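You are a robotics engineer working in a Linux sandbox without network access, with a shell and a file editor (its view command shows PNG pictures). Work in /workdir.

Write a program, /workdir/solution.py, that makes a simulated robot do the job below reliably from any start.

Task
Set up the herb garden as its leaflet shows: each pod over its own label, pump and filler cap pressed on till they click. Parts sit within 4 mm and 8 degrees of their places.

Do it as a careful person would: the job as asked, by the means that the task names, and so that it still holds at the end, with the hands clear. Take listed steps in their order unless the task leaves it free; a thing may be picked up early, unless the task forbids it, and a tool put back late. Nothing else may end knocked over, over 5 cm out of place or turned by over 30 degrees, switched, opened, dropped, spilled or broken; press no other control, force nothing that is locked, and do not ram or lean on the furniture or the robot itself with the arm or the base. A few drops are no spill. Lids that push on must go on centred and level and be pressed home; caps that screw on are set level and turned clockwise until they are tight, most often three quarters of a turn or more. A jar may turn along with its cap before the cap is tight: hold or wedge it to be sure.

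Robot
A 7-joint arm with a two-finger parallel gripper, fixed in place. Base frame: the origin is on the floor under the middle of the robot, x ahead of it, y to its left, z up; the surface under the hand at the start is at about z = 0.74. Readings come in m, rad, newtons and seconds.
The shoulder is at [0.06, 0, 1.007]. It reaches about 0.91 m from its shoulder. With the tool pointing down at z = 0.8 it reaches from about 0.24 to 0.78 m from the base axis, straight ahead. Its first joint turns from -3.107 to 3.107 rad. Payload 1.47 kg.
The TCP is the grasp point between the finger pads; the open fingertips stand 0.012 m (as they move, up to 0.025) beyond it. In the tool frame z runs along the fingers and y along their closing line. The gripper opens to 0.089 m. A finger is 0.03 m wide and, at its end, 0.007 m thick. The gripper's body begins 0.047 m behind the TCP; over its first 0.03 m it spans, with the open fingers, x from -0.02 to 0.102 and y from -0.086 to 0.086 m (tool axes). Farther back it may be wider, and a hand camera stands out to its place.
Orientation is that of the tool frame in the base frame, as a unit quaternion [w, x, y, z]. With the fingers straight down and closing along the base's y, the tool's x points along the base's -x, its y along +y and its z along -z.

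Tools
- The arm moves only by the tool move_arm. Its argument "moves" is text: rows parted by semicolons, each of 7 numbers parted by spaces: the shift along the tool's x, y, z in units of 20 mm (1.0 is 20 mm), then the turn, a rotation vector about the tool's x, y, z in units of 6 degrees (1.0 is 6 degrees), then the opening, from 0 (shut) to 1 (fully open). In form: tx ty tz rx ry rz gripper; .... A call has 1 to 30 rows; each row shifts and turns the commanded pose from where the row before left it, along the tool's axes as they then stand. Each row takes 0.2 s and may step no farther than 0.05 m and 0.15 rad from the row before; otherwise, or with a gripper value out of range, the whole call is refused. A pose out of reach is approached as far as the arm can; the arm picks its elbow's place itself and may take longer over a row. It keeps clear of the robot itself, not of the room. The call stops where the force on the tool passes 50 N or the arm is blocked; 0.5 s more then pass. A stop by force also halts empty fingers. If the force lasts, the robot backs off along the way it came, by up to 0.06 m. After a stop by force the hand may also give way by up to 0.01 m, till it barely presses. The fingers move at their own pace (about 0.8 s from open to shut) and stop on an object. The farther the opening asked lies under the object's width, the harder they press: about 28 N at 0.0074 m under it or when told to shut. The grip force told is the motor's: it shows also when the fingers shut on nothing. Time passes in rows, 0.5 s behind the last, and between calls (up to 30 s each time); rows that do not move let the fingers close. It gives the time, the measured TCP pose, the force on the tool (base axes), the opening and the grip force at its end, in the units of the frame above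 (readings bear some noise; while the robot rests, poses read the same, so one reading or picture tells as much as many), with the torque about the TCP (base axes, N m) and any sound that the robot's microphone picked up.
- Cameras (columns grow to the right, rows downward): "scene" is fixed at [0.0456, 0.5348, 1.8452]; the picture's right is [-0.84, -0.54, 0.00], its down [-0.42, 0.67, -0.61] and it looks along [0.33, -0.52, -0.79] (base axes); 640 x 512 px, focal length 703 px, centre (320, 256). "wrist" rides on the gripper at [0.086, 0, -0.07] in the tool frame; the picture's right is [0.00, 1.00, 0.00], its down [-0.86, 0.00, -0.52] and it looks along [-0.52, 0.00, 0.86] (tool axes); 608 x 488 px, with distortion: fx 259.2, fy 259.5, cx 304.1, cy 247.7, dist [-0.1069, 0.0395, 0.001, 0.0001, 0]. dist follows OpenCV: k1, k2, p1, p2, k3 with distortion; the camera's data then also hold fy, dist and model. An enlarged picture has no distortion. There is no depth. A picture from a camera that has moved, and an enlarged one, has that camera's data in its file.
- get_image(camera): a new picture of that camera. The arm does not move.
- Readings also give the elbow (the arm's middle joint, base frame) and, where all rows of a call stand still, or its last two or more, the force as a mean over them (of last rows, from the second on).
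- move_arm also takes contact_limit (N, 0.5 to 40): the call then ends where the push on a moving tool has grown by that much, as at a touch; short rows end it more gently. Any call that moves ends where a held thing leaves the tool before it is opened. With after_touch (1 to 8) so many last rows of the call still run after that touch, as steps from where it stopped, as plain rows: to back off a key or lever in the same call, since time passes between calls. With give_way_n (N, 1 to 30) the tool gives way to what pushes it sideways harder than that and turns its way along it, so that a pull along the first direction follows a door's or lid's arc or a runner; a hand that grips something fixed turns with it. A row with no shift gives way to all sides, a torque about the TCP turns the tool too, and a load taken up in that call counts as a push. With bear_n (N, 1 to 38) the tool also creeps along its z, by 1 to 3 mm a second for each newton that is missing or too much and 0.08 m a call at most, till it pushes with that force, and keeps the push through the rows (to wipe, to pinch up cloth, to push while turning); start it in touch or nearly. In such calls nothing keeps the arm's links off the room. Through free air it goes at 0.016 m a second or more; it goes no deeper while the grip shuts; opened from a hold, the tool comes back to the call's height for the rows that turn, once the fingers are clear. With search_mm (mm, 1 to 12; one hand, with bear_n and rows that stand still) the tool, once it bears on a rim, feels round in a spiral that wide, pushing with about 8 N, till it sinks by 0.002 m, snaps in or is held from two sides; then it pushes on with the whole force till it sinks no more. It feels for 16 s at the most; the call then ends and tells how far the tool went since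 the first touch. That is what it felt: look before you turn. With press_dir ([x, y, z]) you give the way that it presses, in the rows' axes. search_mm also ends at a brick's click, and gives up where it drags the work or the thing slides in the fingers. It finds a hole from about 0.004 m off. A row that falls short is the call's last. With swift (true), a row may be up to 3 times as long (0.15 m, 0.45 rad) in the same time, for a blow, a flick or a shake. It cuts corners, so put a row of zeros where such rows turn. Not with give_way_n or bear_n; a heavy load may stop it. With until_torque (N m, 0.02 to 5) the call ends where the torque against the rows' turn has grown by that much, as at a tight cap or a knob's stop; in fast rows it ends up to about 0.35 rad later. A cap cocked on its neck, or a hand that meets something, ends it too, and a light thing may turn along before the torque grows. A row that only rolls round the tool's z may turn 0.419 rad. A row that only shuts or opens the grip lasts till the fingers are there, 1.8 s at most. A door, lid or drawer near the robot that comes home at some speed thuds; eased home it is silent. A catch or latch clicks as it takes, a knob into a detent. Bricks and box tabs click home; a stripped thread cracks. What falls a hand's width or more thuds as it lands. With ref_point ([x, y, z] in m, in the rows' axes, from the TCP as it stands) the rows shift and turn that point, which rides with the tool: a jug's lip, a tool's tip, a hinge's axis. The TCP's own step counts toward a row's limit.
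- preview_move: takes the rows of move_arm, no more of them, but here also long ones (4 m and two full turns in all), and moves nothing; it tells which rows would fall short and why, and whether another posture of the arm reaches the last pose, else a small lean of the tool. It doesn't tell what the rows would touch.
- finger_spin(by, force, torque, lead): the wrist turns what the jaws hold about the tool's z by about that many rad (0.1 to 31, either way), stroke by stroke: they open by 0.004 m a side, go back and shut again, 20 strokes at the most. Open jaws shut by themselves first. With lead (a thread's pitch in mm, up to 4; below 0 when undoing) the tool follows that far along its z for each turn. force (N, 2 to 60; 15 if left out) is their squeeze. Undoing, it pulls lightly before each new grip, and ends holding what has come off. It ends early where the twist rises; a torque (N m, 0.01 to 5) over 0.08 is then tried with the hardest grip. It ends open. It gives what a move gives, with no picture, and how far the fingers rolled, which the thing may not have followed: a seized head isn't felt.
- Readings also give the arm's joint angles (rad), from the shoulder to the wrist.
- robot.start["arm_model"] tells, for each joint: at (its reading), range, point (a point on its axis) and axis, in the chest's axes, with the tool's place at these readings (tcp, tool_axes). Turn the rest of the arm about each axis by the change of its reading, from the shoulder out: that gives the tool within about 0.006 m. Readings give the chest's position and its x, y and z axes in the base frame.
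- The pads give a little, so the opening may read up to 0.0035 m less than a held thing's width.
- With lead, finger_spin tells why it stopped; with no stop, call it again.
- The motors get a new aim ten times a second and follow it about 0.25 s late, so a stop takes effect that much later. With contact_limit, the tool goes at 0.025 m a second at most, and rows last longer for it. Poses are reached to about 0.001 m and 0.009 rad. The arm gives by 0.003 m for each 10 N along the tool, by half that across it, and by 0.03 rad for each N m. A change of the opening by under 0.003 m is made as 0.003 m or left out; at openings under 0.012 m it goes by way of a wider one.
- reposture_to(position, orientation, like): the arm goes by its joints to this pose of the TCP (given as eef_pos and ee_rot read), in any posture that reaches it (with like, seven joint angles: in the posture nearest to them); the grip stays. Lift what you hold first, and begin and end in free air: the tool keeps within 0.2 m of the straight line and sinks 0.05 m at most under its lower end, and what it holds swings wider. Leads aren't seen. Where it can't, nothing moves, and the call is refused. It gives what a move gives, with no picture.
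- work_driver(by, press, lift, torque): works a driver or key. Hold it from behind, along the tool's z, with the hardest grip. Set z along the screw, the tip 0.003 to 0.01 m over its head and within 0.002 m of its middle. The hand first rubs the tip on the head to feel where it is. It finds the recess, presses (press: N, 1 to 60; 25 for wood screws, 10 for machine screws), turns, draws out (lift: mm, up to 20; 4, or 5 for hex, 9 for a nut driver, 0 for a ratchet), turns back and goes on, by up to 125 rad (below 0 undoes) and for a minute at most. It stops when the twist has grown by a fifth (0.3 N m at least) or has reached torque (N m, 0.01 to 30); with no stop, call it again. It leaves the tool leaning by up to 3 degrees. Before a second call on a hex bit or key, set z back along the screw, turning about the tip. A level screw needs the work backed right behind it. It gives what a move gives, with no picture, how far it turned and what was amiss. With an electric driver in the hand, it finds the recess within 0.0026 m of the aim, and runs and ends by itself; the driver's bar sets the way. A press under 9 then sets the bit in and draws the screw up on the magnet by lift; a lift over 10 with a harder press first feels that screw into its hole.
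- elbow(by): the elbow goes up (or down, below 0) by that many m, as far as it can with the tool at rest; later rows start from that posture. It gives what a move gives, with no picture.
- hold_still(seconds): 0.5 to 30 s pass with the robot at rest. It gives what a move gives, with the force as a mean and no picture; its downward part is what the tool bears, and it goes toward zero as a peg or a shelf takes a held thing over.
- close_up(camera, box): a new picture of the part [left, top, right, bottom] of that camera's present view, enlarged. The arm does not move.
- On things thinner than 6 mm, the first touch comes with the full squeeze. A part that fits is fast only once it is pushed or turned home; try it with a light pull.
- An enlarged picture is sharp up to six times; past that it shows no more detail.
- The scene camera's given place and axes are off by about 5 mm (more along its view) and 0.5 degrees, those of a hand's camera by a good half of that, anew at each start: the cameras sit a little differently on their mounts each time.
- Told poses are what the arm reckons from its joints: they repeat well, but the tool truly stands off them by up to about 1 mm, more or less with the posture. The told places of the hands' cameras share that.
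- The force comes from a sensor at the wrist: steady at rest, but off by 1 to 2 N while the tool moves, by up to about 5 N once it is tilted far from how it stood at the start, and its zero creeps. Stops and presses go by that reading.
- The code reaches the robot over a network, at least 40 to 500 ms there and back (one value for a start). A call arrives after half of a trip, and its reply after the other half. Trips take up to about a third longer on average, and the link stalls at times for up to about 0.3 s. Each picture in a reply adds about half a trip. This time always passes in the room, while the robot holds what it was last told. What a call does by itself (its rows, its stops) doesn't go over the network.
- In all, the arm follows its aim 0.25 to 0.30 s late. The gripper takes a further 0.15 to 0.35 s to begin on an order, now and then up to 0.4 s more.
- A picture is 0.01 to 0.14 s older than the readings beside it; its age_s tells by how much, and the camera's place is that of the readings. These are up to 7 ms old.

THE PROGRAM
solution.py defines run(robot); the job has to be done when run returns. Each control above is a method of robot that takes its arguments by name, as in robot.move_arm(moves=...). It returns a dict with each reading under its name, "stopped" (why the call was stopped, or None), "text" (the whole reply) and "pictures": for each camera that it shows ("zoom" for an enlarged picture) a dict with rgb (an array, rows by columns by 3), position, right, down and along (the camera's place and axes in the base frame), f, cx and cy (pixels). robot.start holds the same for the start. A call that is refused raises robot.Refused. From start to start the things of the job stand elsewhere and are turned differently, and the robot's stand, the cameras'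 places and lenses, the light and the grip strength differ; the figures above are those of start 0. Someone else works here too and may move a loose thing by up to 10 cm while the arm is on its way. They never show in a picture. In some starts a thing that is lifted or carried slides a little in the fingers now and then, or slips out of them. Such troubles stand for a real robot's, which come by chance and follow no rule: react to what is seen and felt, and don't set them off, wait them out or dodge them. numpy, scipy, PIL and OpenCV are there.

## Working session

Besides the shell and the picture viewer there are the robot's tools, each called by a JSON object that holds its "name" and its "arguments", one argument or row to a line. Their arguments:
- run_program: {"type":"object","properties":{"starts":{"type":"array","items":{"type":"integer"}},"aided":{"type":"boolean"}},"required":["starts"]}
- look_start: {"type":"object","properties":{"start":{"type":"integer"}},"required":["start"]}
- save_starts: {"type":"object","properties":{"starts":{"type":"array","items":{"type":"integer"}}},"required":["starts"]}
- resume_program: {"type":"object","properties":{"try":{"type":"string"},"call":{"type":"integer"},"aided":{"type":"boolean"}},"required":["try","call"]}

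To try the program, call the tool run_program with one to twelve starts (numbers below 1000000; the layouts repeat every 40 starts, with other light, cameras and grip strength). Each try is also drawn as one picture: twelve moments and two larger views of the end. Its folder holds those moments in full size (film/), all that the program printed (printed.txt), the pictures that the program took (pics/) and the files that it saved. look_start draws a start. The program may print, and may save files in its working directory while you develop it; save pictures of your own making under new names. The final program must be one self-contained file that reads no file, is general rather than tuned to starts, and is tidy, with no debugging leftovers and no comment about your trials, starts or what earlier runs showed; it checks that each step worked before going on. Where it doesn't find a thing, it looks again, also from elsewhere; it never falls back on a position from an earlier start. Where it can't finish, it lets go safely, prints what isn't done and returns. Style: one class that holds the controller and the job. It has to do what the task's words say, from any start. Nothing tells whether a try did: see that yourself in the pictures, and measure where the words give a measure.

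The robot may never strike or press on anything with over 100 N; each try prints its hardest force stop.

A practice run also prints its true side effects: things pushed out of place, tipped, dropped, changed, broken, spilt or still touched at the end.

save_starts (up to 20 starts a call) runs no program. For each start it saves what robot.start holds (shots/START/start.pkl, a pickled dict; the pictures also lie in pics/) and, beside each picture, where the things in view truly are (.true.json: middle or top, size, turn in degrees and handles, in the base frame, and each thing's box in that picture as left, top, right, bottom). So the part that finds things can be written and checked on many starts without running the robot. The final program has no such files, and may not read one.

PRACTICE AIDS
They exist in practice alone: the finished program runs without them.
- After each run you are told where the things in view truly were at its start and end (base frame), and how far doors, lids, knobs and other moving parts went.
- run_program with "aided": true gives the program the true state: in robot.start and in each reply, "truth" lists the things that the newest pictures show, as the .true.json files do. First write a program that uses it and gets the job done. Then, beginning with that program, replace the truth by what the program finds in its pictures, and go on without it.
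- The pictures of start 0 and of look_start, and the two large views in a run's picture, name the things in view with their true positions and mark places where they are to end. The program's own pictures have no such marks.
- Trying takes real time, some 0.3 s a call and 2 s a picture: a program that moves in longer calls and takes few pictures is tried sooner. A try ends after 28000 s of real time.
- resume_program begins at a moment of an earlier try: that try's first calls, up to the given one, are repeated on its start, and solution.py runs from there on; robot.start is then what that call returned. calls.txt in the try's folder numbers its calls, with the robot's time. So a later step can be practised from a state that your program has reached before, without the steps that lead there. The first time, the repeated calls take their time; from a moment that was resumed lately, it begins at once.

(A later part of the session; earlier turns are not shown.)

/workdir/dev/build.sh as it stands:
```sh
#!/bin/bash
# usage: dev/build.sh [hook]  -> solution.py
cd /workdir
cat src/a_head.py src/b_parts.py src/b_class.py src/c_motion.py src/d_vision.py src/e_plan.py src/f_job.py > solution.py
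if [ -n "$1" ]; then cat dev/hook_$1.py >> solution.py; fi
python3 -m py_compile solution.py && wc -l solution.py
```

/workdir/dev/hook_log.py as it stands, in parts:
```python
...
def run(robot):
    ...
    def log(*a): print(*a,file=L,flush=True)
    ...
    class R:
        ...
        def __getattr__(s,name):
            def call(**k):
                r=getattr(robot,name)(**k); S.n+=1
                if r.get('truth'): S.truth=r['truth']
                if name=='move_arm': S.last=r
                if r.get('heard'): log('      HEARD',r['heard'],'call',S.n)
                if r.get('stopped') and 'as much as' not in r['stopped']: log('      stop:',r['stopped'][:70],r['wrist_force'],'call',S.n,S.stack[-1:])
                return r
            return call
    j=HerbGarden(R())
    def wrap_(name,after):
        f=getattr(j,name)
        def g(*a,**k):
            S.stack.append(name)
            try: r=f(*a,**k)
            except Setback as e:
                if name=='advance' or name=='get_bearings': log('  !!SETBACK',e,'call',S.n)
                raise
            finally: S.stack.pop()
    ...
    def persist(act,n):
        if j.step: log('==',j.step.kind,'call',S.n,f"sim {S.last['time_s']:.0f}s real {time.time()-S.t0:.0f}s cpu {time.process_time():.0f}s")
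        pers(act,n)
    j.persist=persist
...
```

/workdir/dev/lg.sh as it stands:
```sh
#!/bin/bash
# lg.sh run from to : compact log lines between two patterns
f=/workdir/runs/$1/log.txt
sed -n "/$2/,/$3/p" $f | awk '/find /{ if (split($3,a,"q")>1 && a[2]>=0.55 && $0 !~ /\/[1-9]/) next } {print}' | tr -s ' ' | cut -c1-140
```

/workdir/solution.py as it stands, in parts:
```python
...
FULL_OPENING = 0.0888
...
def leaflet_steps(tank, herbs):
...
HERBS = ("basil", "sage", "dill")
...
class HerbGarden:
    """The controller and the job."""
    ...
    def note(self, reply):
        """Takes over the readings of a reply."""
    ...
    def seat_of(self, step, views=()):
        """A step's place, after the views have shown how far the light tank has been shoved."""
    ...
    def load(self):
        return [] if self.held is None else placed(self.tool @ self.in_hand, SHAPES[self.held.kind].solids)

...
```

{"name": "run_program", "arguments": {
  "starts": [0,2,4,5,7,9,10,11,12,14],
  "aided": true
}}

```text
start 0: the program ran to its end; ended at 634 s after 348 calls; force stops 0; side effects: none; picture: runs/018_start0/film.png
truly, at the start (base frame, m): level float middle [0.334, -0.463, 0.787], turned -95.0 degrees; planter deck middle [0.283, -0.22, 0.761], turned -90.0 degrees; grow basket middle [0.282, 0.079, 0.773], turned 87.0 degrees; basil pod middle [0.688, 0.063, 0.767], turned -116.0 degrees; sprouting dome middle [0.339, -0.006, 0.764], turned 19.0 degrees; grow basket middle [0.407, 0.129, 0.773], turned -1.0 degrees; sage pod middle [0.507, 0.112, 0.775], turned 5.0 degrees; sprouting dome middle [0.599, -0.152, 0.761], turned -101.0 degrees; grow basket middle [0.46, 0.032, 0.773], turned 168.0 degrees; dill pod middle [0.425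, -0.032, 0.775], turned 153.0 degrees; sprouting dome middle [0.603, 0.051, 0.761], turned 62.0 degrees; lamp post middle [0.358, -0.42, 0.843], turned -90.0 degrees; grow lamp middle [0.476, -0.5, 0.762], turned -87.0 degrees; water pump middle [0.268, -0.42, 0.766], turned -90.0 degrees; filler cap middle [0.294, -0.564, 0.756], turned 55.0 degrees; garden kit board middle [0.398, -0.22, 0.756], turned -90.0 degrees
truly, at the end (base frame, m): level float middle [0.335, -0.464, 0.787], turned -95.0 degrees; planter deck middle [0.284, -0.221, 0.761], turned -90.0 degrees; grow basket middle [0.283, 0.078, 0.773], turned 87.0 degrees; basil pod middle [0.688, 0.063, 0.767], turned -116.0 degrees; sprouting dome middle [0.34, -0.007, 0.764], turned 19.0 degrees; grow basket middle [0.408, 0.128, 0.773], turned 0.0 degrees; sage pod middle [0.508, 0.111, 0.775], turned 6.0 degrees; sprouting dome middle [0.6, -0.153, 0.761], turned -101.0 degrees; grow basket middle [0.461, 0.031, 0.773], turned 168.0 degrees; dill pod middle [0.426, -0.033, 0.775], turned 153.0 degrees; sprouting dome middle [0.604, 0.05, 0.761], turned 62.0 degrees; lamp post middle [0.359, -0.421, 0.843], turned -90.0 degrees; grow lamp middle [0.477, -0.501, 0.762], turned -87.0 degrees; water pump middle [0.441, -0.316, 0.775], turned 121.0 degrees; filler cap middle [0.295, -0.565, 0.756], turned 55.0 degrees; planter tank middle [0.477, -0.221, 0.778], turned -90.0 degrees
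Stopped: a part does not stay in its place. Not in place: post, deck, lamp, cap, float, basil, sage, dill, dome, dome, dome, basket, basket, basket, pump.

start 2: the program ran to its end; ended at 638 s after 343 calls; force stops 0; side effects: none; picture: runs/018_start2/film.png
truly, at the start (base frame, m): level float middle [0.649, -0.431, 0.787], turned 141.0 degrees; planter deck middle [0.443, -0.028, 0.761], turned -76.0 degrees; grow basket middle [0.367, 0.261, 0.773], turned -57.0 degrees; basil pod middle [0.732, 0.167, 0.775], turned 76.0 degrees; sprouting dome middle [0.577, 0.179, 0.764], turned -55.0 degrees; grow basket middle [0.453, 0.264, 0.773], turned -114.0 degrees; sage pod middle [0.729, 0.043, 0.775], turned 90.0 degrees; sprouting dome middle [0.503, 0.165, 0.764], turned -90.0 degrees; grow basket middle [0.55, 0.256, 0.773], turned 12.0 degrees; dill pod middle [0.768, 0.225, 0.767], turned -172.0 degrees; sprouting dome middle [0.666, 0.14, 0.764], turned -132.0 degrees; lamp post middle [0.508, -0.27, 0.843], turned -90.0 degrees; grow lamp middle [0.618, -0.339, 0.762], turned 0.0 degrees; water pump middle [0.388, -0.28, 0.766], turned 51.0 degrees; filler cap middle [0.412, -0.446, 0.754], turned -69.0 degrees; garden kit board middle [0.548, -0.07, 0.756], turned -90.0 degrees
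truly, at the end (base frame, m): level float middle [0.65, -0.432, 0.787], turned 141.0 degrees; planter deck middle [0.444, -0.029, 0.761], turned -76.0 degrees; grow basket middle [0.368, 0.26, 0.773], turned -57.0 degrees; sprouting dome middle [0.578, 0.178, 0.764], turned -55.0 degrees; grow basket middle [0.454, 0.263, 0.773], turned -114.0 degrees; sage pod middle [0.73, 0.043, 0.775], turned 90.0 degrees; sprouting dome middle [0.504, 0.164, 0.764], turned -90.0 degrees; grow basket middle [0.551, 0.255, 0.773], turned 13.0 degrees; sprouting dome middle [0.667, 0.139, 0.764], turned -132.0 degrees; lamp post middle [0.509, -0.271, 0.843], turned -90.0 degrees; grow lamp middle [0.619, -0.339, 0.762], turned 0.0 degrees; water pump middle [0.592, -0.166, 0.775], turned -156.0 degrees; filler cap middle [0.413, -0.447, 0.754], turned -72.0 degrees; planter tank middle [0.627, -0.071, 0.778], turned -90.0 degrees; garden kit board middle [0.549, -0.071, 0.756], turned -90.0 degrees; herb garden leaflet middle [0.877, -0.048, 0.873], turned -86.0 degrees
Stopped: a part does not stay in its place. Not in place: post, deck, lamp, cap, float, basil, sage, dill, dome, dome, dome, basket, basket, basket, pump.

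start 4: the program ran to its end; ended at 1338 s after 601 calls; force stops 0; side effects: none; picture: runs/018_start4/film.png
truly, at the start (base frame, m): level float middle [0.316, -0.519, 0.787], turned 30.0 degrees; planter deck middle [0.383, -0.17, 0.761], turned -90.0 degrees; grow basket middle [0.314, 0.147, 0.773], turned -115.0 degrees; basil pod middle [0.684, 0.011, 0.775], turned -127.0 degrees; sprouting dome middle [0.368, 0.065, 0.764], turned -90.0 degrees; grow basket middle [0.452, 0.164, 0.773], turned -90.0 degrees; sage pod middle [0.457, 0.006, 0.775], turned -99.0 degrees; sprouting dome middle [0.453, 0.065, 0.764], turned -90.0 degrees; grow basket middle [0.538, 0.15, 0.773], turned -90.0 degrees; dill pod middle [0.724, 0.161, 0.754], turned -93.0 degrees; sprouting dome middle [0.58, 0.038, 0.764], turned -9.0 degrees; lamp post middle [0.458, -0.37, 0.843], turned -90.0 degrees; grow lamp middle [0.568, -0.439, 0.762], turned 0.0 degrees; water pump middle [0.312, -0.352, 0.766], turned -58.0 degrees; filler cap middle [0.437, -0.537, 0.756], turned 160.0 degrees; garden kit board middle [0.498, -0.17, 0.756], turned -90.0 degrees
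truly, at the end (base frame, m): level float middle [0.584, -0.286, 0.795], turned 165.0 degrees; planter deck middle [0.558, -0.17, 0.813], turned -90.0 degrees; grow basket middle [0.558, -0.215, 0.793], turned 80.0 degrees; basil pod middle [0.559, -0.076, 0.799], turned -24.0 degrees; sprouting dome middle [0.559, -0.215, 0.825], turned 149.0 degrees; grow basket middle [0.559, -0.145, 0.793], turned 75.0 degrees; sage pod middle [0.559, -0.146, 0.799], turned 34.0 degrees; sprouting dome middle [0.559, -0.145, 0.825], turned 104.0 degrees; grow basket middle [0.559, -0.074, 0.793], turned 135.0 degrees; dill pod middle [0.558, -0.214, 0.799], turned 135.0 degrees; sprouting dome middle [0.559, -0.074, 0.825], turned 171.0 degrees; lamp post middle [0.629, -0.17, 0.865], turned -180.0 degrees; grow lamp middle [0.589, -0.17, 0.951], turned -90.0 degrees; filler cap middle [0.537, -0.282, 0.814], turned -112.0 degrees; planter tank middle [0.576, -0.17, 0.778], turned -90.0 degrees; herb garden leaflet middle [0.836, -0.144, 0.873], turned -93.0 degrees
Looking again: the cap does not go in.
Looking again: the cap does not go in.
The herb garden is set up.

start 5: the program ran to its end; ended at 1157 s after 432 calls; force stops 0; side effects: none; picture: runs/018_start5/film.png
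truly, at the start (base frame, m): level float middle [0.277, -0.362, 0.787], turned -128.0 degrees; planter deck middle [0.333, -0.12, 0.761], turned -90.0 degrees; grow basket middle [0.564, 0.098, 0.773], turned 178.0 degrees; basil pod middle [0.672, 0.058, 0.764], turned 72.0 degrees; sprouting dome middle [0.331, 0.074, 0.764], turned 83.0 degrees; grow basket middle [0.282, 0.189, 0.773], turned 69.0 degrees; sage pod middle [0.665, -0.139, 0.756], turned 92.0 degrees; sprouting dome middle [0.403, 0.218, 0.764], turned -127.0 degrees; grow basket middle [0.677, 0.133, 0.761], turned 85.0 degrees; dill pod middle [0.592, 0.229, 0.775], turned 87.0 degrees; sprouting dome middle [0.488, 0.115, 0.764], turned -90.0 degrees; lamp post middle [0.408, -0.32, 0.843], turned -90.0 degrees; grow lamp middle [0.56, -0.404, 0.762], turned -172.0 degrees; water pump middle [0.27, -0.304, 0.766], turned 15.0 degrees; filler cap middle [0.354, -0.4, 0.756], turned 33.0 degrees; planter tank middle [0.525, -0.12, 0.778], turned -90.0 degrees
truly, at the end (base frame, m): level float middle [0.534, -0.236, 0.795], turned 21.0 degrees; planter deck middle [0.508, -0.121, 0.813], turned -90.0 degrees; grow basket middle [0.508, -0.025, 0.793], turned 105.0 degrees; basil pod middle [0.508, -0.025, 0.799], turned 170.0 degrees; sprouting dome middle [0.507, -0.096, 0.825], turned -66.0 degrees; grow basket middle [0.508, -0.166, 0.793], turned 70.0 degrees; sage pod middle [0.507, -0.096, 0.799], turned 120.0 degrees; sprouting dome middle [0.507, -0.165, 0.825], turned -99.0 degrees; grow basket middle [0.508, -0.096, 0.793], turned 106.0 degrees; dill pod middle [0.508, -0.166, 0.799], turned 146.0 degrees; sprouting dome middle [0.507, -0.025, 0.825], turned -90.0 degrees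; lamp post middle [0.579, -0.12, 0.865], turned 180.0 degrees; grow lamp middle [0.539, -0.12, 0.951], turned -90.0 degrees; filler cap middle [0.487, -0.233, 0.814], turned 107.0 degrees; planter tank middle [0.526, -0.12, 0.778], turned -90.0 degrees; garden kit board middle [0.448, -0.12, 0.756], turned -90.0 degrees
The herb garden is set up.

start 7: the program ran to its end; ended at 1758 s after 737 calls; force stops 0; side effects: none; picture: runs/018_start7/film.png
truly, at the start (base frame, m): level float middle [0.332, -0.369, 0.787], turned 26.0 degrees; planter deck middle [0.333, -0.07, 0.761], turned -90.0 degrees; grow basket middle [0.274, 0.251, 0.773], turned -5.0 degrees; basil pod middle [0.679, 0.299, 0.754], turned 97.0 degrees; sprouting dome middle [0.321, 0.123, 0.764], turned -27.0 degrees; grow basket middle [0.387, 0.27, 0.773], turned -176.0 degrees; sage pod middle [0.69, 0.218, 0.754], turned -116.0 degrees; sprouting dome middle [0.455, 0.129, 0.764], turned -50.0 degrees; grow basket middle [0.488, 0.25, 0.773], turned -90.0 degrees; dill pod middle [0.627, 0.183, 0.775], turned -179.0 degrees; sprouting dome middle [0.566, 0.202, 0.764], turned 102.0 degrees; lamp post middle [0.408, -0.27, 0.843], turned -90.0 degrees; grow lamp middle [0.489, -0.376, 0.762], turned -171.0 degrees; water pump middle [0.637, -0.166, 0.766], turned -66.0 degrees; filler cap middle [0.271, -0.372, 0.756], turned -92.0 degrees; planter tank middle [0.525, -0.07, 0.778], turned -90.0 degrees
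truly, at the end (base frame, m): level float middle [0.533, -0.186, 0.795], turned 101.0 degrees; planter deck middle [0.509, -0.07, 0.813], turned -90.0 degrees; grow basket middle [0.509, -0.114, 0.793], turned -66.0 degrees; basil pod middle [0.509, 0.024, 0.799], turned 45.0 degrees; sprouting dome middle [0.51, -0.044, 0.825], turned 33.0 degrees; grow basket middle [0.51, -0.044, 0.793], turned -11.0 degrees; sage pod middle [0.509, -0.045, 0.799], turned -134.0 degrees; sprouting dome middle [0.509, 0.025, 0.825], turned 24.0 degrees; grow basket middle [0.51, 0.025, 0.793], turned 179.0 degrees; dill pod middle [0.508, -0.113, 0.799], turned -45.0 degrees; sprouting dome middle [0.509, -0.113, 0.825], turned 27.0 degrees; lamp post middle [0.408, -0.27, 0.843], turned -90.0 degrees; grow lamp middle [0.489, -0.376, 0.762], turned -171.0 degrees; filler cap middle [0.487, -0.18, 0.818], turned 148.0 degrees; planter tank middle [0.525, -0.07, 0.778], turned -90.0 degrees; garden kit board middle [0.448, -0.07, 0.756], turned -90.0 degrees
Looking again: the hand cannot get at the cap.
Looking again: the hand cannot get at the cap.
Looking again: the hand cannot get at the cap.
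Looking again: the hand cannot get at the cap.
Looking again: the hand cannot get at the cap.
Looking again: the hand cannot get at the cap.
Looking again: the hand cannot get at the cap.
Looking again: the hand cannot get at the cap.
Looking again: the hand cannot get at the cap.
Looking again: the hand cannot get at the cap.
Looking again: the hand cannot get at the cap.
Looking again: the hand cannot get at the cap.
Looking again: the hand cannot get at the cap.
Looking again: the hand cannot get at the cap.
Stopped: the hand cannot get at the cap. Not in place: post, lamp, cap.

start 9: the program ran to its end; ended at 1489 s after 454 calls; force stops 0; side effects: none; picture: runs/018_start9/film.png
truly, at the start (base frame, m): level float middle [0.367, -0.363, 0.787], turned -64.0 degrees; planter deck middle [0.383, -0.12, 0.761], turned -90.0 degrees; grow basket middle [0.351, 0.13, 0.773], turned -141.0 degrees; basil pod middle [0.703, 0.017, 0.767], turned -137.0 degrees; sprouting dome middle [0.582, 0.114, 0.764], turned 172.0 degrees; grow basket middle [0.441, 0.212, 0.773], turned -118.0 degrees; sage pod middle [0.713, -0.166, 0.759], turned -96.0 degrees; sprouting dome middle [0.451, 0.101, 0.764], turned 77.0 degrees; grow basket middle [0.538, 0.2, 0.773], turned -90.0 degrees; dill pod middle [0.6, 0.186, 0.775], turned 8.0 degrees; sprouting dome middle [0.673, 0.08, 0.764], turned -167.0 degrees; lamp post middle [0.458, -0.32, 0.843], turned -90.0 degrees; grow lamp middle [0.526, -0.413, 0.762], turned 173.0 degrees; water pump middle [0.368, -0.32, 0.766], turned -90.0 degrees; filler cap middle [0.337, -0.502, 0.753], turned 44.0 degrees; planter tank middle [0.575, -0.12, 0.778], turned -90.0 degrees
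truly, at the end (base frame, m): level float middle [0.367, -0.363, 0.787], turned -64.0 degrees; planter deck middle [0.383, -0.12, 0.761], turned -90.0 degrees; grow basket middle [0.351, 0.13, 0.773], turned -141.0 degrees; basil pod middle [0.703, 0.017, 0.767], turned -137.0 degrees; sprouting dome middle [0.582, 0.114, 0.764], turned 172.0 degrees; grow basket middle [0.441, 0.212, 0.773], turned -118.0 degrees; sage pod middle [0.713, -0.166, 0.759], turned -95.0 degrees; sprouting dome middle [0.451, 0.101, 0.764], turned 77.0 degrees; grow basket middle [0.538, 0.2, 0.773], turned -90.0 degrees; dill pod middle [0.6, 0.186, 0.775], turned 8.0 degrees; sprouting dome middle [0.673, 0.08, 0.764], turned -167.0 degrees; lamp post middle [0.458, -0.32, 0.843], turned -90.0 degrees; grow lamp middle [0.526, -0.413, 0.762], turned 173.0 degrees; water pump middle [0.587, -0.166, 0.772], turned 173.0 degrees; filler cap middle [0.337, -0.502, 0.753], turned 44.0 degrees; planter tank middle [0.576, -0.12, 0.778], turned -90.0 degrees
Looking again: the pump is not where it was.
Looking again: the hand cannot get at the pump.
Looking again: the hand cannot get at the pump.
Looking again: the hand cannot get at the pump.
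Looking again: the hand cannot get at the pump.
Looking again: the hand cannot get at the pump.
Looking again: the hand cannot get at the pump.
Looking again: the hand cannot get at the pump.
Looking again: the hand cannot get at the pump.
Looking again: the hand cannot get at the pump.
Looking again: the hand cannot get at the pump.
Looking again: the hand cannot get at the pump.
Looking again: the hand cannot get at the pump.
Looking again: the hand cannot get at the pump.
Stopped: the hand cannot get at the pump. Not in place: post, deck, lamp, cap, float, basil, sage, dill, dome, dome, dome, basket, basket, basket, pump.

start 10: the program ran to its end; ended at 703 s after 363 calls; force stops 0; side effects: none; picture: runs/018_start10/film.png
truly, at the start (base frame, m): level float middle [0.331, -0.583, 0.787], turned 141.0 degrees; planter deck middle [0.383, -0.27, 0.761], turned -90.0 degrees; grow basket middle [0.355, 0.069, 0.773], turned 45.0 degrees; basil pod middle [0.707, -0.088, 0.767], turned 25.0 degrees; sprouting dome middle [0.385, -0.056, 0.764], turned -18.0 degrees; grow basket middle [0.453, 0.05, 0.773], turned -90.0 degrees; sage pod middle [0.712, -0.226, 0.767], turned 9.0 degrees; sprouting dome middle [0.463, -0.085, 0.764], turned 6.0 degrees; grow basket middle [0.548, -0.064, 0.773], turned 67.0 degrees; dill pod middle [0.551, 0.08, 0.775], turned -162.0 degrees; sprouting dome middle [0.696, -0.005, 0.762], turned 122.0 degrees; lamp post middle [0.458, -0.47, 0.843], turned -90.0 degrees; grow lamp middle [0.614, -0.534, 0.762], turned 176.0 degrees; water pump middle [0.313, -0.477, 0.766], turned 135.0 degrees; filler cap middle [0.398, -0.539, 0.756], turned -107.0 degrees; garden kit board middle [0.498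, -0.27, 0.756], turned -90.0 degrees
truly, at the end (base frame, m): planter deck middle [0.384, -0.271, 0.761], turned -90.0 degrees; grow basket middle [0.356, 0.068, 0.773], turned 45.0 degrees; basil pod middle [0.707, -0.088, 0.767], turned 25.0 degrees; sprouting dome middle [0.386, -0.057, 0.764], turned -18.0 degrees; grow basket middle [0.454, 0.049, 0.773], turned -90.0 degrees; sage pod middle [0.712, -0.226, 0.767], turned 9.0 degrees; sprouting dome middle [0.464, -0.086, 0.764], turned 6.0 degrees; grow basket middle [0.549, -0.065, 0.773], turned 67.0 degrees; dill pod middle [0.552, 0.079, 0.775], turned -162.0 degrees; sprouting dome middle [0.697, -0.006, 0.762], turned 122.0 degrees; lamp post middle [0.459, -0.471, 0.843], turned -90.0 degrees; grow lamp middle [0.615, -0.535, 0.762], turned 176.0 degrees; water pump middle [0.541, -0.366, 0.775], turned -85.0 degrees; filler cap middle [0.399, -0.54, 0.756], turned -107.0 degrees; planter tank middle [0.577, -0.271, 0.778], turned -90.0 degrees; garden kit board middle [0.499, -0.271, 0.756], turned -90.0 degrees
Stopped: a part does not stay in its place. Not in place: post, deck, lamp, cap, float, basil, sage, dill, dome, dome, dome, basket, basket, basket, pump.

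start 11: the program ran to its end; ended at 2138 s after 814 calls; force stops 0; side effects: none; picture: runs/018_start11/film.png
truly, at the start (base frame, m): level float middle [0.48, -0.539, 0.787], turned 64.0 degrees; planter deck middle [0.448, -0.279, 0.761], turned 100.0 degrees; grow basket middle [0.392, 0.039, 0.773], turned 98.0 degrees; basil pod middle [0.772, -0.144, 0.754], turned -90.0 degrees; sprouting dome middle [0.406, -0.061, 0.764], turned 93.0 degrees; grow basket middle [0.503, 0.05, 0.773], turned -90.0 degrees; sage pod middle [0.678, -0.064, 0.775], turned -90.0 degrees; sprouting dome middle [0.523, -0.064, 0.764], turned -143.0 degrees; grow basket middle [0.61, 0.024, 0.773], turned 51.0 degrees; dill pod middle [0.724, 0.076, 0.775], turned 77.0 degrees; sprouting dome middle [0.751, -0.023, 0.761], turned 167.0 degrees; lamp post middle [0.508, -0.47, 0.843], turned -90.0 degrees; grow lamp middle [0.662, -0.547, 0.762], turned -42.0 degrees; water pump middle [0.359, -0.468, 0.766], turned -179.0 degrees; filler cap middle [0.368, -0.571, 0.756], turned -22.0 degrees
truly, at the end (base frame, m): level float middle [0.633, -0.386, 0.795], turned 137.0 degrees; planter deck middle [0.607, -0.269, 0.813], turned -90.0 degrees; grow basket middle [0.607, -0.315, 0.793], turned 62.0 degrees; basil pod middle [0.607, -0.174, 0.799], turned -149.0 degrees; sprouting dome middle [0.607, -0.314, 0.825], turned -87.0 degrees; grow basket middle [0.607, -0.244, 0.793], turned 105.0 degrees; sage pod middle [0.607, -0.245, 0.799], turned -75.0 degrees; sprouting dome middle [0.607, -0.175, 0.825], turned -53.0 degrees; grow basket middle [0.607, -0.175, 0.793], turned -24.0 degrees; dill pod middle [0.607, -0.315, 0.799], turned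 153.0 degrees; sprouting dome middle [0.607, -0.244, 0.825], turned -119.0 degrees; lamp post middle [0.68, -0.27, 0.865], turned 0.0 degrees; grow lamp middle [0.662, -0.547, 0.762], turned -42.0 degrees; filler cap middle [0.587, -0.381, 0.814], turned 23.0 degrees; planter tank middle [0.625, -0.27, 0.778], turned -90.0 degrees; egg cup middle [0.653, -0.74, 0.762], turned -90.0 degrees
Looking again: the hand cannot get at the lamp.
Looking again: the hand cannot get at the lamp.
Looking again: the hand cannot get at the lamp.
Looking again: the hand cannot get at the lamp.
Looking again: the hand cannot get at the lamp.
Looking again: the hand cannot get at the lamp.
Looking again: the hand cannot get at the lamp.
Looking again: the hand cannot get at the lamp.
Looking again: the hand cannot get at the lamp.
Looking again: the hand cannot get at the lamp.
Looking again: the hand cannot get at the lamp.
Looking again: the hand cannot get at the lamp.
Looking again: the hand cannot get at the lamp.
Looking again: the hand cannot get at the lamp.
Looking again: the hand cannot get at the lamp.
Looking again: the hand cannot get at the lamp.
Stopped: the hand cannot get at the lamp. Not in place: lamp.

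start 12: the program ran to its end; ended at 873 s after 389 calls; force stops 0; side effects: none; picture: runs/018_start12/film.png
truly, at the start (base frame, m): level float middle [0.296, -0.391, 0.787], turned 150.0 degrees; planter deck middle [0.283, -0.17, 0.761], turned -90.0 degrees; grow basket middle [0.217, 0.16, 0.773], turned -111.0 degrees; basil pod middle [0.542, 0.157, 0.775], turned -19.0 degrees; sprouting dome middle [0.216, 0.059, 0.764], turned 19.0 degrees; grow basket middle [0.353, 0.15, 0.773], turned -90.0 degrees; sage pod middle [0.676, 0.136, 0.767], turned -125.0 degrees; sprouting dome middle [0.308, 0.058, 0.764], turned -93.0 degrees; grow basket middle [0.465, 0.126, 0.773], turned 11.0 degrees; dill pod middle [0.586, 0.03, 0.775], turned -126.0 degrees; sprouting dome middle [0.426, 0.037, 0.764], turned 46.0 degrees; lamp post middle [0.358, -0.37, 0.843], turned -90.0 degrees; grow lamp middle [0.468, -0.439, 0.762], turned 0.0 degrees; water pump middle [0.368, -0.323, 0.766], turned -11.0 degrees; filler cap middle [0.513, -0.547, 0.754], turned 80.0 degrees; planter tank middle [0.475, -0.17, 0.778], turned -90.0 degrees
truly, at the end (base frame, m): level float middle [0.483, -0.286, 0.795], turned 180.0 degrees; planter deck middle [0.457, -0.169, 0.813], turned -90.0 degrees; grow basket middle [0.457, -0.213, 0.793], turned 158.0 degrees; basil pod middle [0.459, -0.075, 0.799], turned 100.0 degrees; sprouting dome middle [0.458, -0.213, 0.825], turned -54.0 degrees; grow basket middle [0.456, -0.144, 0.793], turned -76.0 degrees; sage pod middle [0.457, -0.144, 0.799], turned -47.0 degrees; sprouting dome middle [0.456, -0.144, 0.825], turned -4.0 degrees; grow basket middle [0.458, -0.075, 0.793], turned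 -6.0 degrees; dill pod middle [0.458, -0.214, 0.799], turned -37.0 degrees; sprouting dome middle [0.459, -0.075, 0.825], turned -46.0 degrees; lamp post middle [0.529, -0.17, 0.865], turned 180.0 degrees; grow lamp middle [0.488, -0.17, 0.951], turned -90.0 degrees; filler cap middle [0.436, -0.281, 0.814], turned 35.0 degrees; planter tank middle [0.475, -0.17, 0.778], turned -90.0 degrees; herb garden leaflet middle [0.728, -0.16, 0.873], turned -90.0 degrees
The herb garden is set up.

start 14: the program ran to its end; ended at 1715 s after 795 calls; force stops 0; side effects: none; picture: runs/018_start14/film.png
truly, at the start (base frame, m): level float middle [0.376, -0.33, 0.787], turned -108.0 degrees; planter deck middle [0.403, -0.039, 0.761], turned 75.0 degrees; grow basket middle [0.368, 0.25, 0.773], turned -90.0 degrees; basil pod middle [0.682, 0.011, 0.775], turned -11.0 degrees; sprouting dome middle [0.368, 0.165, 0.764], turned -90.0 degrees; grow basket middle [0.462, 0.215, 0.773], turned -156.0 degrees; sage pod middle [0.549, 0.195, 0.775], turned -96.0 degrees; sprouting dome middle [0.654, 0.202, 0.764], turned -172.0 degrees; grow basket middle [0.562, 0.272, 0.773], turned 158.0 degrees; dill pod middle [0.641, 0.264, 0.775], turned 58.0 degrees; sprouting dome middle [0.541, 0.139, 0.764], turned -4.0 degrees; lamp post middle [0.458, -0.27, 0.843], turned -90.0 degrees; grow lamp middle [0.6, -0.373, 0.762], turned -9.0 degrees; water pump middle [0.683, -0.265, 0.766], turned 43.0 degrees; filler cap middle [0.44, -0.438, 0.756], turned 45.0 degrees; garden kit board middle [0.498, -0.07, 0.756], turned -90.0 degrees
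truly, at the end (base frame, m): level float middle [0.585, -0.185, 0.795], turned -30.0 degrees; planter deck middle [0.558, -0.071, 0.813], turned -90.0 degrees; grow basket middle [0.559, -0.117, 0.793], turned 30.0 degrees; basil pod middle [0.557, 0.025, 0.799], turned -164.0 degrees; sprouting dome middle [0.56, -0.117, 0.825], turned 15.0 degrees; grow basket middle [0.557, 0.024, 0.793], turned -4.0 degrees; sage pod middle [0.558, -0.045, 0.799], turned -128.0 degrees; sprouting dome middle [0.558, -0.046, 0.825], turned -112.0 degrees; grow basket middle [0.558, -0.045, 0.793], turned -21.0 degrees; dill pod middle [0.56, -0.118, 0.799], turned 117.0 degrees; sprouting dome middle [0.557, 0.024, 0.825], turned 146.0 degrees; lamp post middle [0.458, -0.27, 0.843], turned -90.0 degrees; grow lamp middle [0.6, -0.373, 0.762], turned -9.0 degrees; water pump middle [0.54, -0.165, 0.774], turned -153.0 degrees; filler cap middle [0.44, -0.438, 0.756], turned 45.0 degrees; egg cup middle [0.603, -0.54, 0.762], turned -90.0 degrees
Looking again: the hand cannot get at the sage.
Looking again: the arm did not get there (out of reach).
Looking again: the bench cannot be looked over.
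Looking again: the arm did not get there (out of reach).
Looking again: the arm did not get there (out of reach).
Looking again: the arm did not get there (out of reach).
Looking again: the arm did not get there (out of reach).
Looking again: the arm did not get there (out of reach).
Looking again: the arm did not get there (out of reach).
Looking again: the arm did not get there (out of reach).
Looking again: the arm did not get there (out of reach).
Looking again: the arm did not get there (out of reach).
Looking again: the arm did not get there (out of reach).
Looking again: the arm did not get there (out of reach).
Looking again: the arm did not get there (out of reach).
Looking again: the arm did not get there (out of reach).
Looking again: the arm did not get there (out of reach).
Stopped: the arm did not get there (out of reach). Not in place: post, lamp, cap.
```

```bash
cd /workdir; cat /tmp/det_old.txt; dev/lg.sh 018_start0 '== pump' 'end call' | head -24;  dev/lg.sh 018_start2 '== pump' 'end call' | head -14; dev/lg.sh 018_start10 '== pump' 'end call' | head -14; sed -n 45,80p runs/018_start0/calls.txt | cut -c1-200
```

```text
0 SAGE[4mm t2/0 s0.80 q0.61] dill[2mm t0/0 s0.86 q0.60] 32s
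1 dill[2mm t1/0 s0.72 q0.50] BASKET[870mm t38/0 s0.69 q0.39] 87s
2 basil[2mm t0/0 s0.74 q0.59] DILL[4mm t2/0 s0.73 q0.50] dome[1mm t2/0 s0.77 q0.59] 334s
3 FLOAT[3mm t90/90 s0.91 q0.82] 76s
4 DILL[4mm t83/86 s0.89 q0.63] 46s
5 dill[2mm t2/0 s0.71 q0.50] 139s
6 dill[1mm t0/0 s0.76 q0.52] BASKET[3mm t0/0 s0.87 q0.67] 56s
7 CAP[4mm t1/0 s0.84 q0.74] BASIL[3mm t84/86 s0.92 q0.80] dill[2mm t0/0 s0.78 q0.57] DOME[3mm t2/0 s0.80 q0.70] 36s
8 CAP[4mm t1/0 s0.83 q0.75] dill[3mm t1/0 s0.82 q0.58] 44s
9 CAP[9mm t160/19 s0.95 q0.69] dome[1mm t1/0 s0.77 q0.59] 119s
10 CAP[4mm t3/0 s0.78 q0.64] sage[2mm t2/0 s0.70 q0.54] DILL[3mm t1/0 s0.66 q0.46] DOME[3mm t2/0 s0.79 q0.68] DOME[5mm t7/17 s0.70 q0.61] dome[2mm t2/0 s0.73 q0.56] BASKET[3mm t0/0 s0.86 q0.70] pump[3mm t1/0 s0.79 q0.51] 231s
11 dill[3mm t4/0 s0.74 q0.51] DOME[3mm t7/14 s0.78 q0.68] dome[1mm t6/0 s0.70 q0.53] 103s
12 basil[2mm t2/0 s0.75 q0.55] dill[0mm t1/0 s0.76 q0.57] dome[1mm t2/0 s0.76 q0.59] 103s
13 CAP[7mm t8/0 s0.78 q0.72] FLOAT[5mm t89/90 s0.92 q0.83] 18s
14 CAP[7mm t9/0 s0.72 q0.65] SAGE[5mm t3/0 s0.69 q0.55] DILL[5mm t4/0 s0.75 q0.52] BASKET[4mm t0/0 s0.87 q0.70] BASKET[4mm t1/0 s0.86 q0.69] 28s
15 dill[1mm t1/0 s0.82 q0.56] pump[1mm t1/0 s0.90 q0.58] 45s
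16 FLOAT[3mm t0/0 s0.89 q0.83] dill[1mm t0/0 s0.76 q0.55] DOME[5mm t12/12 s0.79 q0.70] 39s
17 pump[1mm t0/0 s0.81 q0.59] 47s
18 basil[1mm t1/0 s0.77 q0.60] dill[2mm t1/0 s0.83 q0.57] 47s
19 dome[1mm t1/0 s0.74 q0.59] 46s
== pump call 31 sim 56s real 738s cpu 180s
 inspect pump ['q0.68 s0.85'] e[ 0.3 0.7 -0.3] t0.1/0 call 35
 plan 0.0 (0.0, 0)
 took s 0.86 w 0.0288 17.7 call 40
 grip s 0.93 e[-0.2 0.1 0.9] t0.2/1 vs plan [-0.8 -0.2 -0.5] [-0.3 -0.5 0. ]
 owner s 0.77 e[ 0.2 0.3 -0.1] t0.1/0 yaw0.0
 down to 1.0 F [-0.1 0.6 0.5]
 inspect pump ['q0.68 s0.88'] e[0.1 0.6 0.4] t0.4/0 call 51
 owner s 0.83 e[ 0.8 0.6 -0.1] t0.1/0 yaw0.0
 inspect pump ['q0.64 s0.85'] e[ 0.2 -0.1 -0. ] t0.2/0 call 71
 owner s 0.82 e[-0.6 0.5 -0.1] t0.0/0 yaw0.2
 inspect pump ['q0.66 s0.85'] e[ 0.5 -0. 0.3] t0.3/0 call 91
 owner s 0.88 e[ 0.1 0.4 -0.1] t0.0/0 yaw0.0
 inspect pump ['q0.64 s0.83'] e[ 0.3 0.2 -0. ] t0.1/0 call 111
 owner s 0.83 e[-0.4 0.2 -0.1] t0.0/0 yaw0.2
 inspect pump ['q0.65 s0.86'] e[0.4 0.9 0.1] t0.0/0 call 132
 owner s 0.84 e[-0.4 0.2 -0.1] t0.0/0 yaw0.2
 inspect pump ['q0.67 s0.87'] e[0.6 0.1 0.4] t0.4/0 call 152
 owner s 0.88 e[ 0.3 1.3 -0.1] t0.0/0 yaw0.0
 inspect pump ['q0.63 s0.84'] e[-0.4 0.8 0.1] t0.0/0 call 172
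 owner s 0.83 e[-0.1 1.1 -0.1] t0.0/0 yaw0.2
 inspect pump ['q0.68 s0.88'] e[-0. 0.7 0.3] t0.4/0 call 192
 owner s 0.88 e[ 0.2 1.1 -0.1] t0.0/0 yaw0.2
 inspect pump ['q0.64 s0.84'] e[-0.3 0.7 -0.2] t0.1/0 call 212
== pump call 32 sim 65s real 337s cpu 55s
 inspect pump ['q0.64 s0.91'] e[ 0.3 -0.3 0.6] t0.2/0 call 36
 plan 0.0 (0.0, 0)
 took s 0.87 w 0.0295 18.0 call 42
 grip s 0.56 e[ 0.2 -0.6 -1.3] t0.3/0 vs plan [-0.3 -0.5 -0.7] [-0.1 -0.4 0. ]
 owner s 0.9 e[0.4 0.2 0.4] t0.0/0 yaw-0.0
 down to 1.8 F [-0.1 0.1 0.5]
 inspect pump ['q0.68 s0.90'] e[0.2 0.4 0.7] t0.1/0 call 53
 owner s 0.91 e[ 0.2 -0. 0.4] t0.0/0 yaw0.2
 inspect pump ['q0.70 s0.86'] e[0.4 0.3 0.8] t0.2/0 call 74
 owner s 0.9 e[-0.4 -0.2 0.4] t0.0/0 yaw0.2
 inspect pump ['q0.64 s0.85'] e[0.5 0.1 0.7] t0.1/0 call 93
 owner s 0.89 e[-0.4 -0.3 0.4] t0.0/0 yaw0.1
 inspect pump ['q0.72 s0.88'] e[ 0.5 -0.6 0.7] t0.1/0 call 114
== pump call 31 sim 56s real 639s cpu 142s
 inspect pump ['q0.69 s0.91'] e[ 0.5 -1.1 0.8] t0.0/0 call 35
 plan 0.0 (0.0, 0)
 took s 0.94 w 0.0288 16.8 call 40
 grip s 0.92 e[-0. 0.8 -0.8] t0.2/0 vs plan [-1.2 0.1 1.3] [-0.1 -0.1 0. ]
 owner s 0.93 e[ 1. -1. 0.4] t0.1/0 yaw0.0
 down to 1.4 F [0. 0.3 0.3]
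 inspect pump ['q0.58 s0.88'] e[ 0.8 -1.1 0.6] t0.2/0 call 51
 owner s 0.93 e[ 0.7 -0.8 0.4] t0.1/0 yaw0.2
 inspect pump ['q0.67 s0.91'] e[ 0.7 -1. 0.4] t0.4/0 call 72
 owner s 0.92 e[-0.3 -1. 0.4] t0.1/0 yaw0.2
 inspect pump ['q0.66 s0.90'] e[ 0.8 -1.3 0.4] t0.4/0 call 93
 owner s 0.91 e[-0.4 -1.1 0.4] t0.1/0 yaw0.2
 inspect pump ['q0.65 s0.90'] e[ 0.8 -1. 0.5] t0.4/0 call 114
45 118.6 s move_arm
46 119.8 s move_arm
47 121.0 s move_arm
48 123.8 s move_arm
49 124.0 s close_up
50 129.1 s move_arm
51 129.1 s close_up
52 135.8 s move_arm
53 137.8 s move_arm
54 138.8 s move_arm
55 139.8 s move_arm
56 140.7 s move_arm
57 141.7 s move_arm
58 142.8 s move_arm
59 143.8 s move_arm
60 144.8 s move_arm
61 145.8 s move_arm
62 146.8 s move_arm
63 147.8 s move_arm
64 148.8 s move_arm
65 149.8 s move_arm
66 151.0 s move_arm
67 153.2 s move_arm
68 153.2 s close_up
69 160.4 s move_arm
70 163.7 s move_arm
71 163.7 s close_up
72 171.0 s move_arm
73 174.4 s move_arm
74 176.3 s move_arm
75 177.3 s move_arm
76 178.3 s move_arm
77 179.3 s move_arm
78 180.3 s move_arm
79 181.3 s move_arm
80 182.3 s move_arm
```

```bash
cd /workdir; echo 9; dev/lg.sh 018_start9 '== pump' 'end call' | head -32; echo 7; dev/lg.sh 018_start7 '== cap' 'end call' | head -34; echo 4; dev/lg.sh 018_start4 '== cap' '== post' | head -70; grep -h HEARD runs/018_start*/log.txt | sort | uniq -c
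```

```text
9
== pump call 33 sim 68s real 514s cpu 99s
 inspect pump ['q0.69 s0.89'] e[-0.5 0.5 0.2] t0.2/0 call 37
 plan 0.0 (0.0, 0)
 took s 0.84 w 0.0288 18.4 call 42
 grip s 0.91 e[-0.2 0.9 -0.5] t0.3/0 vs plan [ 0.3 1. -0.9] [ 0.1 -0.6 -0. ]
 owner s 0.83 e[ 0.1 -0.4 -0. ] t0.1/0 yaw-0.1
 down to 1.5 F [0.2 0.4 0.2]
 inspect pump ['q0.65 s0.88'] e[-0.4 0.2 0.2] t0.3/0 call 55
 owner s 0.91 e[ 0.5 -0.1 -0. ] t0.1/0 yaw-0.2
 !!SETBACK the pump is not where it was call 74
 HEARD thud call 76
 leaflet [ 0.176 0.03 -0.008] 0.0 views 8
 find cap q0.73 e[ 0.2 0.5 -2.9] t19.8/19
 find sage q0.82 e[0.8 1.2 1.3] t69.9/71
 find dill q0.54 e[-0.1 0.7 1.7] t0.4/0
 find pump q0.58 e[0.7 0.7 0.3] t137.2/138
 inspect pump ['q0.59 s0.95'] e[0.3 0.4 0.6] t138.7/138 call 104
 plan inf False
 detour inf False
 !!SETBACK the hand cannot get at the pump call 104
 leaflet [ 0.176 0.03 -0.008] 0.0 views 8
 find cap q0.73 e[ 0.2 -0.3 -4.3] t19.0/19
 find sage q0.81 e[1.4 1.4 1. ] t69.9/71
 find pump q0.59 e[0.7 0.9 0.6] t137.1/138
 inspect pump ['q0.60 s0.95'] e[0.3 0.4 0.8] t138.6/138 call 133
 plan inf False
 detour inf False
 !!SETBACK the hand cannot get at the pump call 133
 leaflet [ 0.176 0.03 -0.008] 0.0 views 8
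 find cap q0.72 e[ 0.5 -0.2 -2.5] t17.8/19
 find sage q0.79 e[1.5 1.4 1.8] t68.9/71
 find pump q0.58 e[0.9 0.8 1.2] t136.6/138
7
== cap call 312 sim 791s real 1397s cpu 196s
 inspect cap ['q0.88 s0.95'] e[ 0.2 -0.4 -0. ] t0.4/0 call 316
 plan 1.6 (0.0, 0)
 took s 0.9 w 0.0313 18.8 call 321
 grip s 0.56 e[-0.2 0.1 -0.3] t0.2/1 vs plan [-1.3 -0.3 -1. ] [-0.1 0.1 0. ]
 owner s 0.83 e[1.2 0.4 0.5] t0.0/0 yaw-0.4
 down to 6.8 F [ 0.4 -0.3 0.3]
 grip s 0.52 e[ 0.1 -0.3 0.3] t0.5/0 vs plan [-1.3 -0.3 -0.3] [-0.1 -0.5 0. ]
 owner s 0.8 e[1.3 0.4 0.5] t0.0/0 yaw-0.4
 down to 5.9 F [ 0.8 -0.2 0.3]
 inspect cap ['q0.87 s0.94'] e[0.6 0.3 0.3] t15.6/16 call 340
 owner s 0.65 e[0.7 0.4 0.5] t0.0/0 yaw-0.7
 plan 2.0 (0.59, 3)
 took s 0.86 w 0.0319 18.6 call 345
 grip s 0.94 e[-0.3 -0.4 -0.6] t0.3/0 vs plan [-0.2 -0. -0.7] [-0.2 0.4 -0. ]
 owner s 0.65 e[0.6 0. 0.5] t0.0/0 yaw-0.6
 down to 6.1 F [ 1. -0.2 -0.1]
 grip s 0.94 e[ 0.2 0.7 -0.2] t0.9/1 vs plan [-0.3 0.2 -0.6] [-0.2 1. -0. ]
 owner s 0.65 e[0.4 0.1 0.5] t0.0/0 yaw-0.7
 down to 6.1 F [ 1. -0.3 0.1]
 grip s 0.94 e[ 0.1 0. -0.6] t0.7/1 vs plan [-0.4 0.3 -0.8] [-0.1 0.5 -0. ]
 owner s 0.65 e[0.4 0.4 0.5] t0.0/0 yaw-0.6
 down to 6.4 F [1.1 0.2 0.2]
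 grip s 0.94 e[-0.6 -0.2 -0.2] t0.5/1 vs plan [-0.4 0.2 -0.8] [-0.1 0.1 -0. ]
 owner s 0.65 e[0.2 0.2 0.5] t0.0/0 yaw-0.5
 down to 6.5 F [ 1.2 -0.1 -0.3]
 grip s 0.94 e[-0.5 -0.5 -0.1] t1.1/1 vs plan [-0.4 0.1 -0.5] [-0. 1.3 -0. ]
 owner s 0.69 e[0.1 0.1 0.5] t0.0/0 yaw-0.4
 down to 5.9 F [0.7 0.1 0.1]
 inspect cap ['q0.60 s0.64', 'q0.90 s0.95'] e[ 1.1 0.1 -2.1] t165.1/15 call 385
 owner s 0.68 e[-0. 0.3 0.5] t0.0/0 yaw-0.4
 plan inf False
 detour inf False
 !!SETBACK the hand cannot get at the cap call 385
4
== cap call 305 sim 742s real 1316s cpu 198s
 inspect cap ['q0.81 s0.86'] e[-0.6 -0.1 0.1] t0.4/0 call 310
 plan 1.5 (0.0, 0)
 took s 0.9 w 0.0316 18.6 call 316
 grip s 0.9 e[-0.8 0.4 0.4] t0.1/1 vs plan [-0.5 -0.2 -0.8] [0.2 0.1 0. ]
 owner s 0.79 e[ 0.1 -0.2 0.1] t0.1/0 yaw-0.1
 down to 6.6 F [-0.4 -0.5 0.7]
 grip s 0.94 e[ 0.3 -0. -0.4] t0.4/0 vs plan [-0.7 0.3 -1.3] [ 0.2 -0. -0. ]
 owner s 0.79 e[-0.2 -0.3 0.1] t0.1/0 yaw-0.3
 down to 6.7 F [-0.3 -0.5 0. ]
 grip s 0.9 e[-0.9 0.5 -0.1] t0.4/0 vs plan [-0.7 -0.2 -0.8] [ 0.3 -0.3 -0. ]
 owner s 0.81 e[ 0.1 -0.2 0.1] t0.1/0 yaw-0.2
 down to 6.6 F [-0.4 -0.3 0.7]
 grip s 0.92 e[-0.3 0.1 0.3] t0.7/0 vs plan [-0.7 0.3 -0.8] [ 0.3 -0.8 -0. ]
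 owner s 0.77 e[-0.3 -0.4 0.1] t0.1/0 yaw-0.4
 down to 6.8 F [-0.3 -0.4 -0.1]
 grip s 0.9 e[-0.7 0.1 -0. ] t3.2/4 vs plan [-0.8 0.1 -1.3] [0.2 2.4 0. ]
 owner s 0.81 e[-0.4 -0.3 0.1] t0.1/0 yaw-0.2
 down to 7.0 F [-0.4 -0.3 0.4]
 grip s 0.91 e[-1.4 -0.1 0.1] t0.6/0 vs plan [-0.9 -0.1 -1. ] [0.3 1.8 0. ]
 owner s 0.82 e[-0.1 -0.2 0.1] t0.1/0 yaw-0.1
 down to 6.5 F [-0.5 -0.3 0. ]
 grip s 0.91 e[ 0.2 -0.5 -0.2] t1.5/1 vs plan [-1. 0.1 -1.3] [0.3 0.4 0. ]
 owner s 0.79 e[-0.5 -0.4 0.1] t0.1/0 yaw-0.4
 down to 6.6 F [-0.4 -0.3 0.7]
 grip s 0.57 e[-1.1 -0.4 0.6] t0.7/0 vs plan [-1. -0.2 -1.1] [ 0.2 -0.2 -0. ]
 owner s 0.82 e[-0.2 -0.1 0.1] t0.1/0 yaw-0.1
 down to 7.0 F [-0.5 -0.5 0.5]
 !!SETBACK the cap does not go in call 380
 leaflet [ 0.178 0.03 -0.008] -3.0 views 10
 inspect cap ['q0.81 s0.87'] e[-0.9 0. -0.5] t0.3/0 call 411
 plan 1.5 (0.0, 0)
 took s 0.85 w 0.0316 18.3 call 417
 grip s 0.92 e[-0.9 0.4 0.5] t0.7/1 vs plan [-0.8 -0.4 -1.1] [0.4 0.2 0. ]
 owner s 0.84 e[-0.4 0.1 0.1] t0.1/0 yaw-0.1
 down to 6.7 F [-0.7 -0.5 0.9]
 grip s 0.91 e[0.1 0.2 0.3] t0.4/0 vs plan [-0.8 0. -1.2] [ 0.4 -0.4 -0. ]
 owner s 0.77 e[-0.7 -0.4 0.1] t0.1/0 yaw-0.3
 down to 6.7 F [-0.4 -0.3 0.4]
 grip s 0.89 e[-1.6 -0.3 0.8] t0.4/0 vs plan [-0.9 -0.2 -1.1] [ 0.4 -0.9 -0. ]
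 owner s 0.8 e[-0.1 0.1 0.1] t0.1/0 yaw-0.4
 down to 6.6 F [-0.3 -0.6 0.6]
 grip s 0.93 e[-0.2 -0.3 0.6] t0.7/0 vs plan [-0.9 -0. -1.1] [ 0.4 -1.6 -0. ]
 owner s 0.77 e[-0.3 -0.2 0.1] t0.1/0 yaw-0.5
 down to 6.4 F [-0.4 -0.5 0.2]
 grip s 0.9 e[-1.9 -0.3 1. ] t0.6/1 vs plan [-0.9 -0.2 -1. ] [ 0.4 -0.7 -0. ]
 owner s 0.84 e[ 0. -0.2 0.1] t0.1/0 yaw-0.3
 down to 6.4 F [-0.5 -0.5 0.5]
 grip s 0.92 e[-0.4 -0.5 0. ] t0.4/0 vs plan [-0.9 -0.2 -1.2] [ 0.3 -1.3 -0. ]
 owner s 0.77 e[-0.2 -0.4 0.1] t0.1/0 yaw-0.4
 down to 6.8 F [-0.6 -0.6 0.5]
 grip s 0.93 e[-0.7 -0.5 0.5] t0.2/0 vs plan [-0.9 0.1 -1.2] [ 0.3 -1.5 -0. ]
 owner s 0.75 e[-0.1 -0.4 0.1] t0.1/0 yaw-0.3
 down to 6.5 F [-0.7 -0.5 0.5]
 grip s 0.6 e[-1.5 -0.2 0.3] t1.0/0 vs plan [-0.8 -0.2 -1.1] [ 0.3 -2.2 -0. ]
 owner s 0.81 e[ 0.1 -0.1 0.1] t0.1/0 yaw-0.2
 down to 6.3 F [-0.6 -0.6 0.6]
 !!SETBACK the cap does not go in call 476
 leaflet [ 0.178 0.03 -0.008] -3.0 views 10
 inspect cap ['q0.82 s0.88'] e[-0.8 -0.1 0.3] t0.4/0 call 507
 plan 1.4 (0.0, 0)
 took s 0.86 w 0.0316 18.2 call 513
 grip s 0.93 e[ 0.9 -0.3 -0.8] t0.2/0 vs plan [0.5 0.2 1.1] [0. 0. 0.]
 owner s 0.77 e[-0.3 -0.2 0.1] t0.1/0 yaw-0.4
 down to 1.7 F [-0.7 -0.3 1.1]
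 inspect cap ['q0.83 s0.90'] e[-0.7 -0.2 1. ] t0.2/0 call 528
 owner s 0.71 e[-0.3 0.9 0.1] t0.1/0 yaw-0.4
 HEARD snap call 540
== post call 541 sim 1211s real 1824s cpu 223s
      1       HEARD snap call 325
      1       HEARD snap call 377
      1       HEARD snap call 387
      1       HEARD snap call 540
      1       HEARD snap call 63
      2       HEARD snap call 66
      1       HEARD snap call 67
      1       HEARD snap call 68
      1       HEARD snap call 73
      1       HEARD thud call 76
```

```bash
cd /workdir; python3 - <<'E'
p='dev/hook_log.py'
s=open(p).read()
s=s.replace("""                if r.get('heard'):""","""                if name=='move_arm' and 'press' in S.stack: log('      press',np.round(r['eef_pos'],4),'F',np.round(r['wrist_force'],1),'T',np.round(r['wrist_torque'],2),'w',r['width'],r['gripper_force'])
                if r.get('heard'):""")
s=s.replace("""    j=HerbGarden(R())
""","""    RES=globals().get('RESUME')
    if RES:
        hit=[k for k in RES if norm(np.subtract(pickle.load(open(f'/workdir/runs/{k}/meta.pkl','rb'))['start']['joint angles'],0))>=0][:1] if len(RES)==1 else None
        run_,call_=list(RES.items())[0]; D=pickle.load(open(f'/workdir/runs/{run_}/meta.pkl','rb')); now=robot.start; R.start=D['start']; S.n=call_
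    j=HerbGarden(R())
    if RES:
        m=[m for m in D['meta'] if m['call']<=call_][-1]; j.note(now); j.opening=j.width if j.width<.088 else FULL_OPENING
        j.correction,j.balance,j.bench,j.leaflet=m['correction'],m['balance'],m['bench'],m['leaflet']; j.parts=[Record(**p) for p in m['parts']]; j.tank=j.parts[0]
        steps=leaflet_steps(Record(part=j.tank),HERBS)
        for st in steps:
            c=[p for p in j.parts if p.kind==st.kind and p.seated]
            if st.owner.part is None or not c: continue
            p=min(c,key=lambda p:norm((p.frame-j.seat_of(st))[:3,3]))
            if norm((p.frame-j.seat_of(st))[:3,3])<.01: st.part=p
        j.steps=[st for st in steps if st.part is None][:globals().get('COUNT',99)]; j.get_bearings=lambda: True
""")
s=s.replace("""        hit=[k for k in RES if norm(np.subtract(pickle.load(open(f'/workdir/runs/{k}/meta.pkl','rb'))['start']['joint angles'],0))>=0][:1] if len(RES)==1 else None
""","")
s=s.replace("        pers(act,n)","        pers(act,min(n,globals().get('TRIES',99)))")
open(p,'w').write(s)
E
cat > dev/resume.sh <<'E'
#!/bin/bash
# resume.sh run call [count of steps] [tries]: solution.py that goes on from that call of that run (nothing held)
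cd /workdir; dev/build.sh log; echo "RESUME={'$1':$2}; COUNT=${3:-99}; TRIES=${4:-99}" >> solution.py
E
chmod +x dev/resume.sh; dev/resume.sh 018_start0 47 1 1; ls runs/018_start9/film; sed -n 54,78p runs/018_start9/calls.txt | tr '\n' ';'
```

```text
1287 solution.py
00_0s.png
01_36s.png
02_59s.png
03_131s.png
04_189s.png
05_295s.png
06_393s.png
07_599s.png
08_869s.png
09_1131s.png
10_1266s.png
11_1489s.png
54 150.8 s move_arm;55 151.2 s close_up;56 157.3 s move_arm;57 159.3 s move_arm;58 160.7 s move_arm;59 161.9 s move_arm;60 163.3 s move_arm;61 164.6 s move_arm;62 165.9 s move_arm;63 167.2 s move_arm;64 168.5 s move_arm;65 169.8 s move_arm;66 171.1 s move_arm;67 172.4 s move_arm;68 174.5 s move_arm;69 175.8 s move_arm;70 177.3 s move_arm;71 179.8 s move_arm;72 180.1 s close_up;73 185.7 s move_arm;74 186.1 s close_up;75 189.4 s move_arm;76 196.5 s move_arm;77 198.2 s move_arm;78 198.5 s close_up;
```

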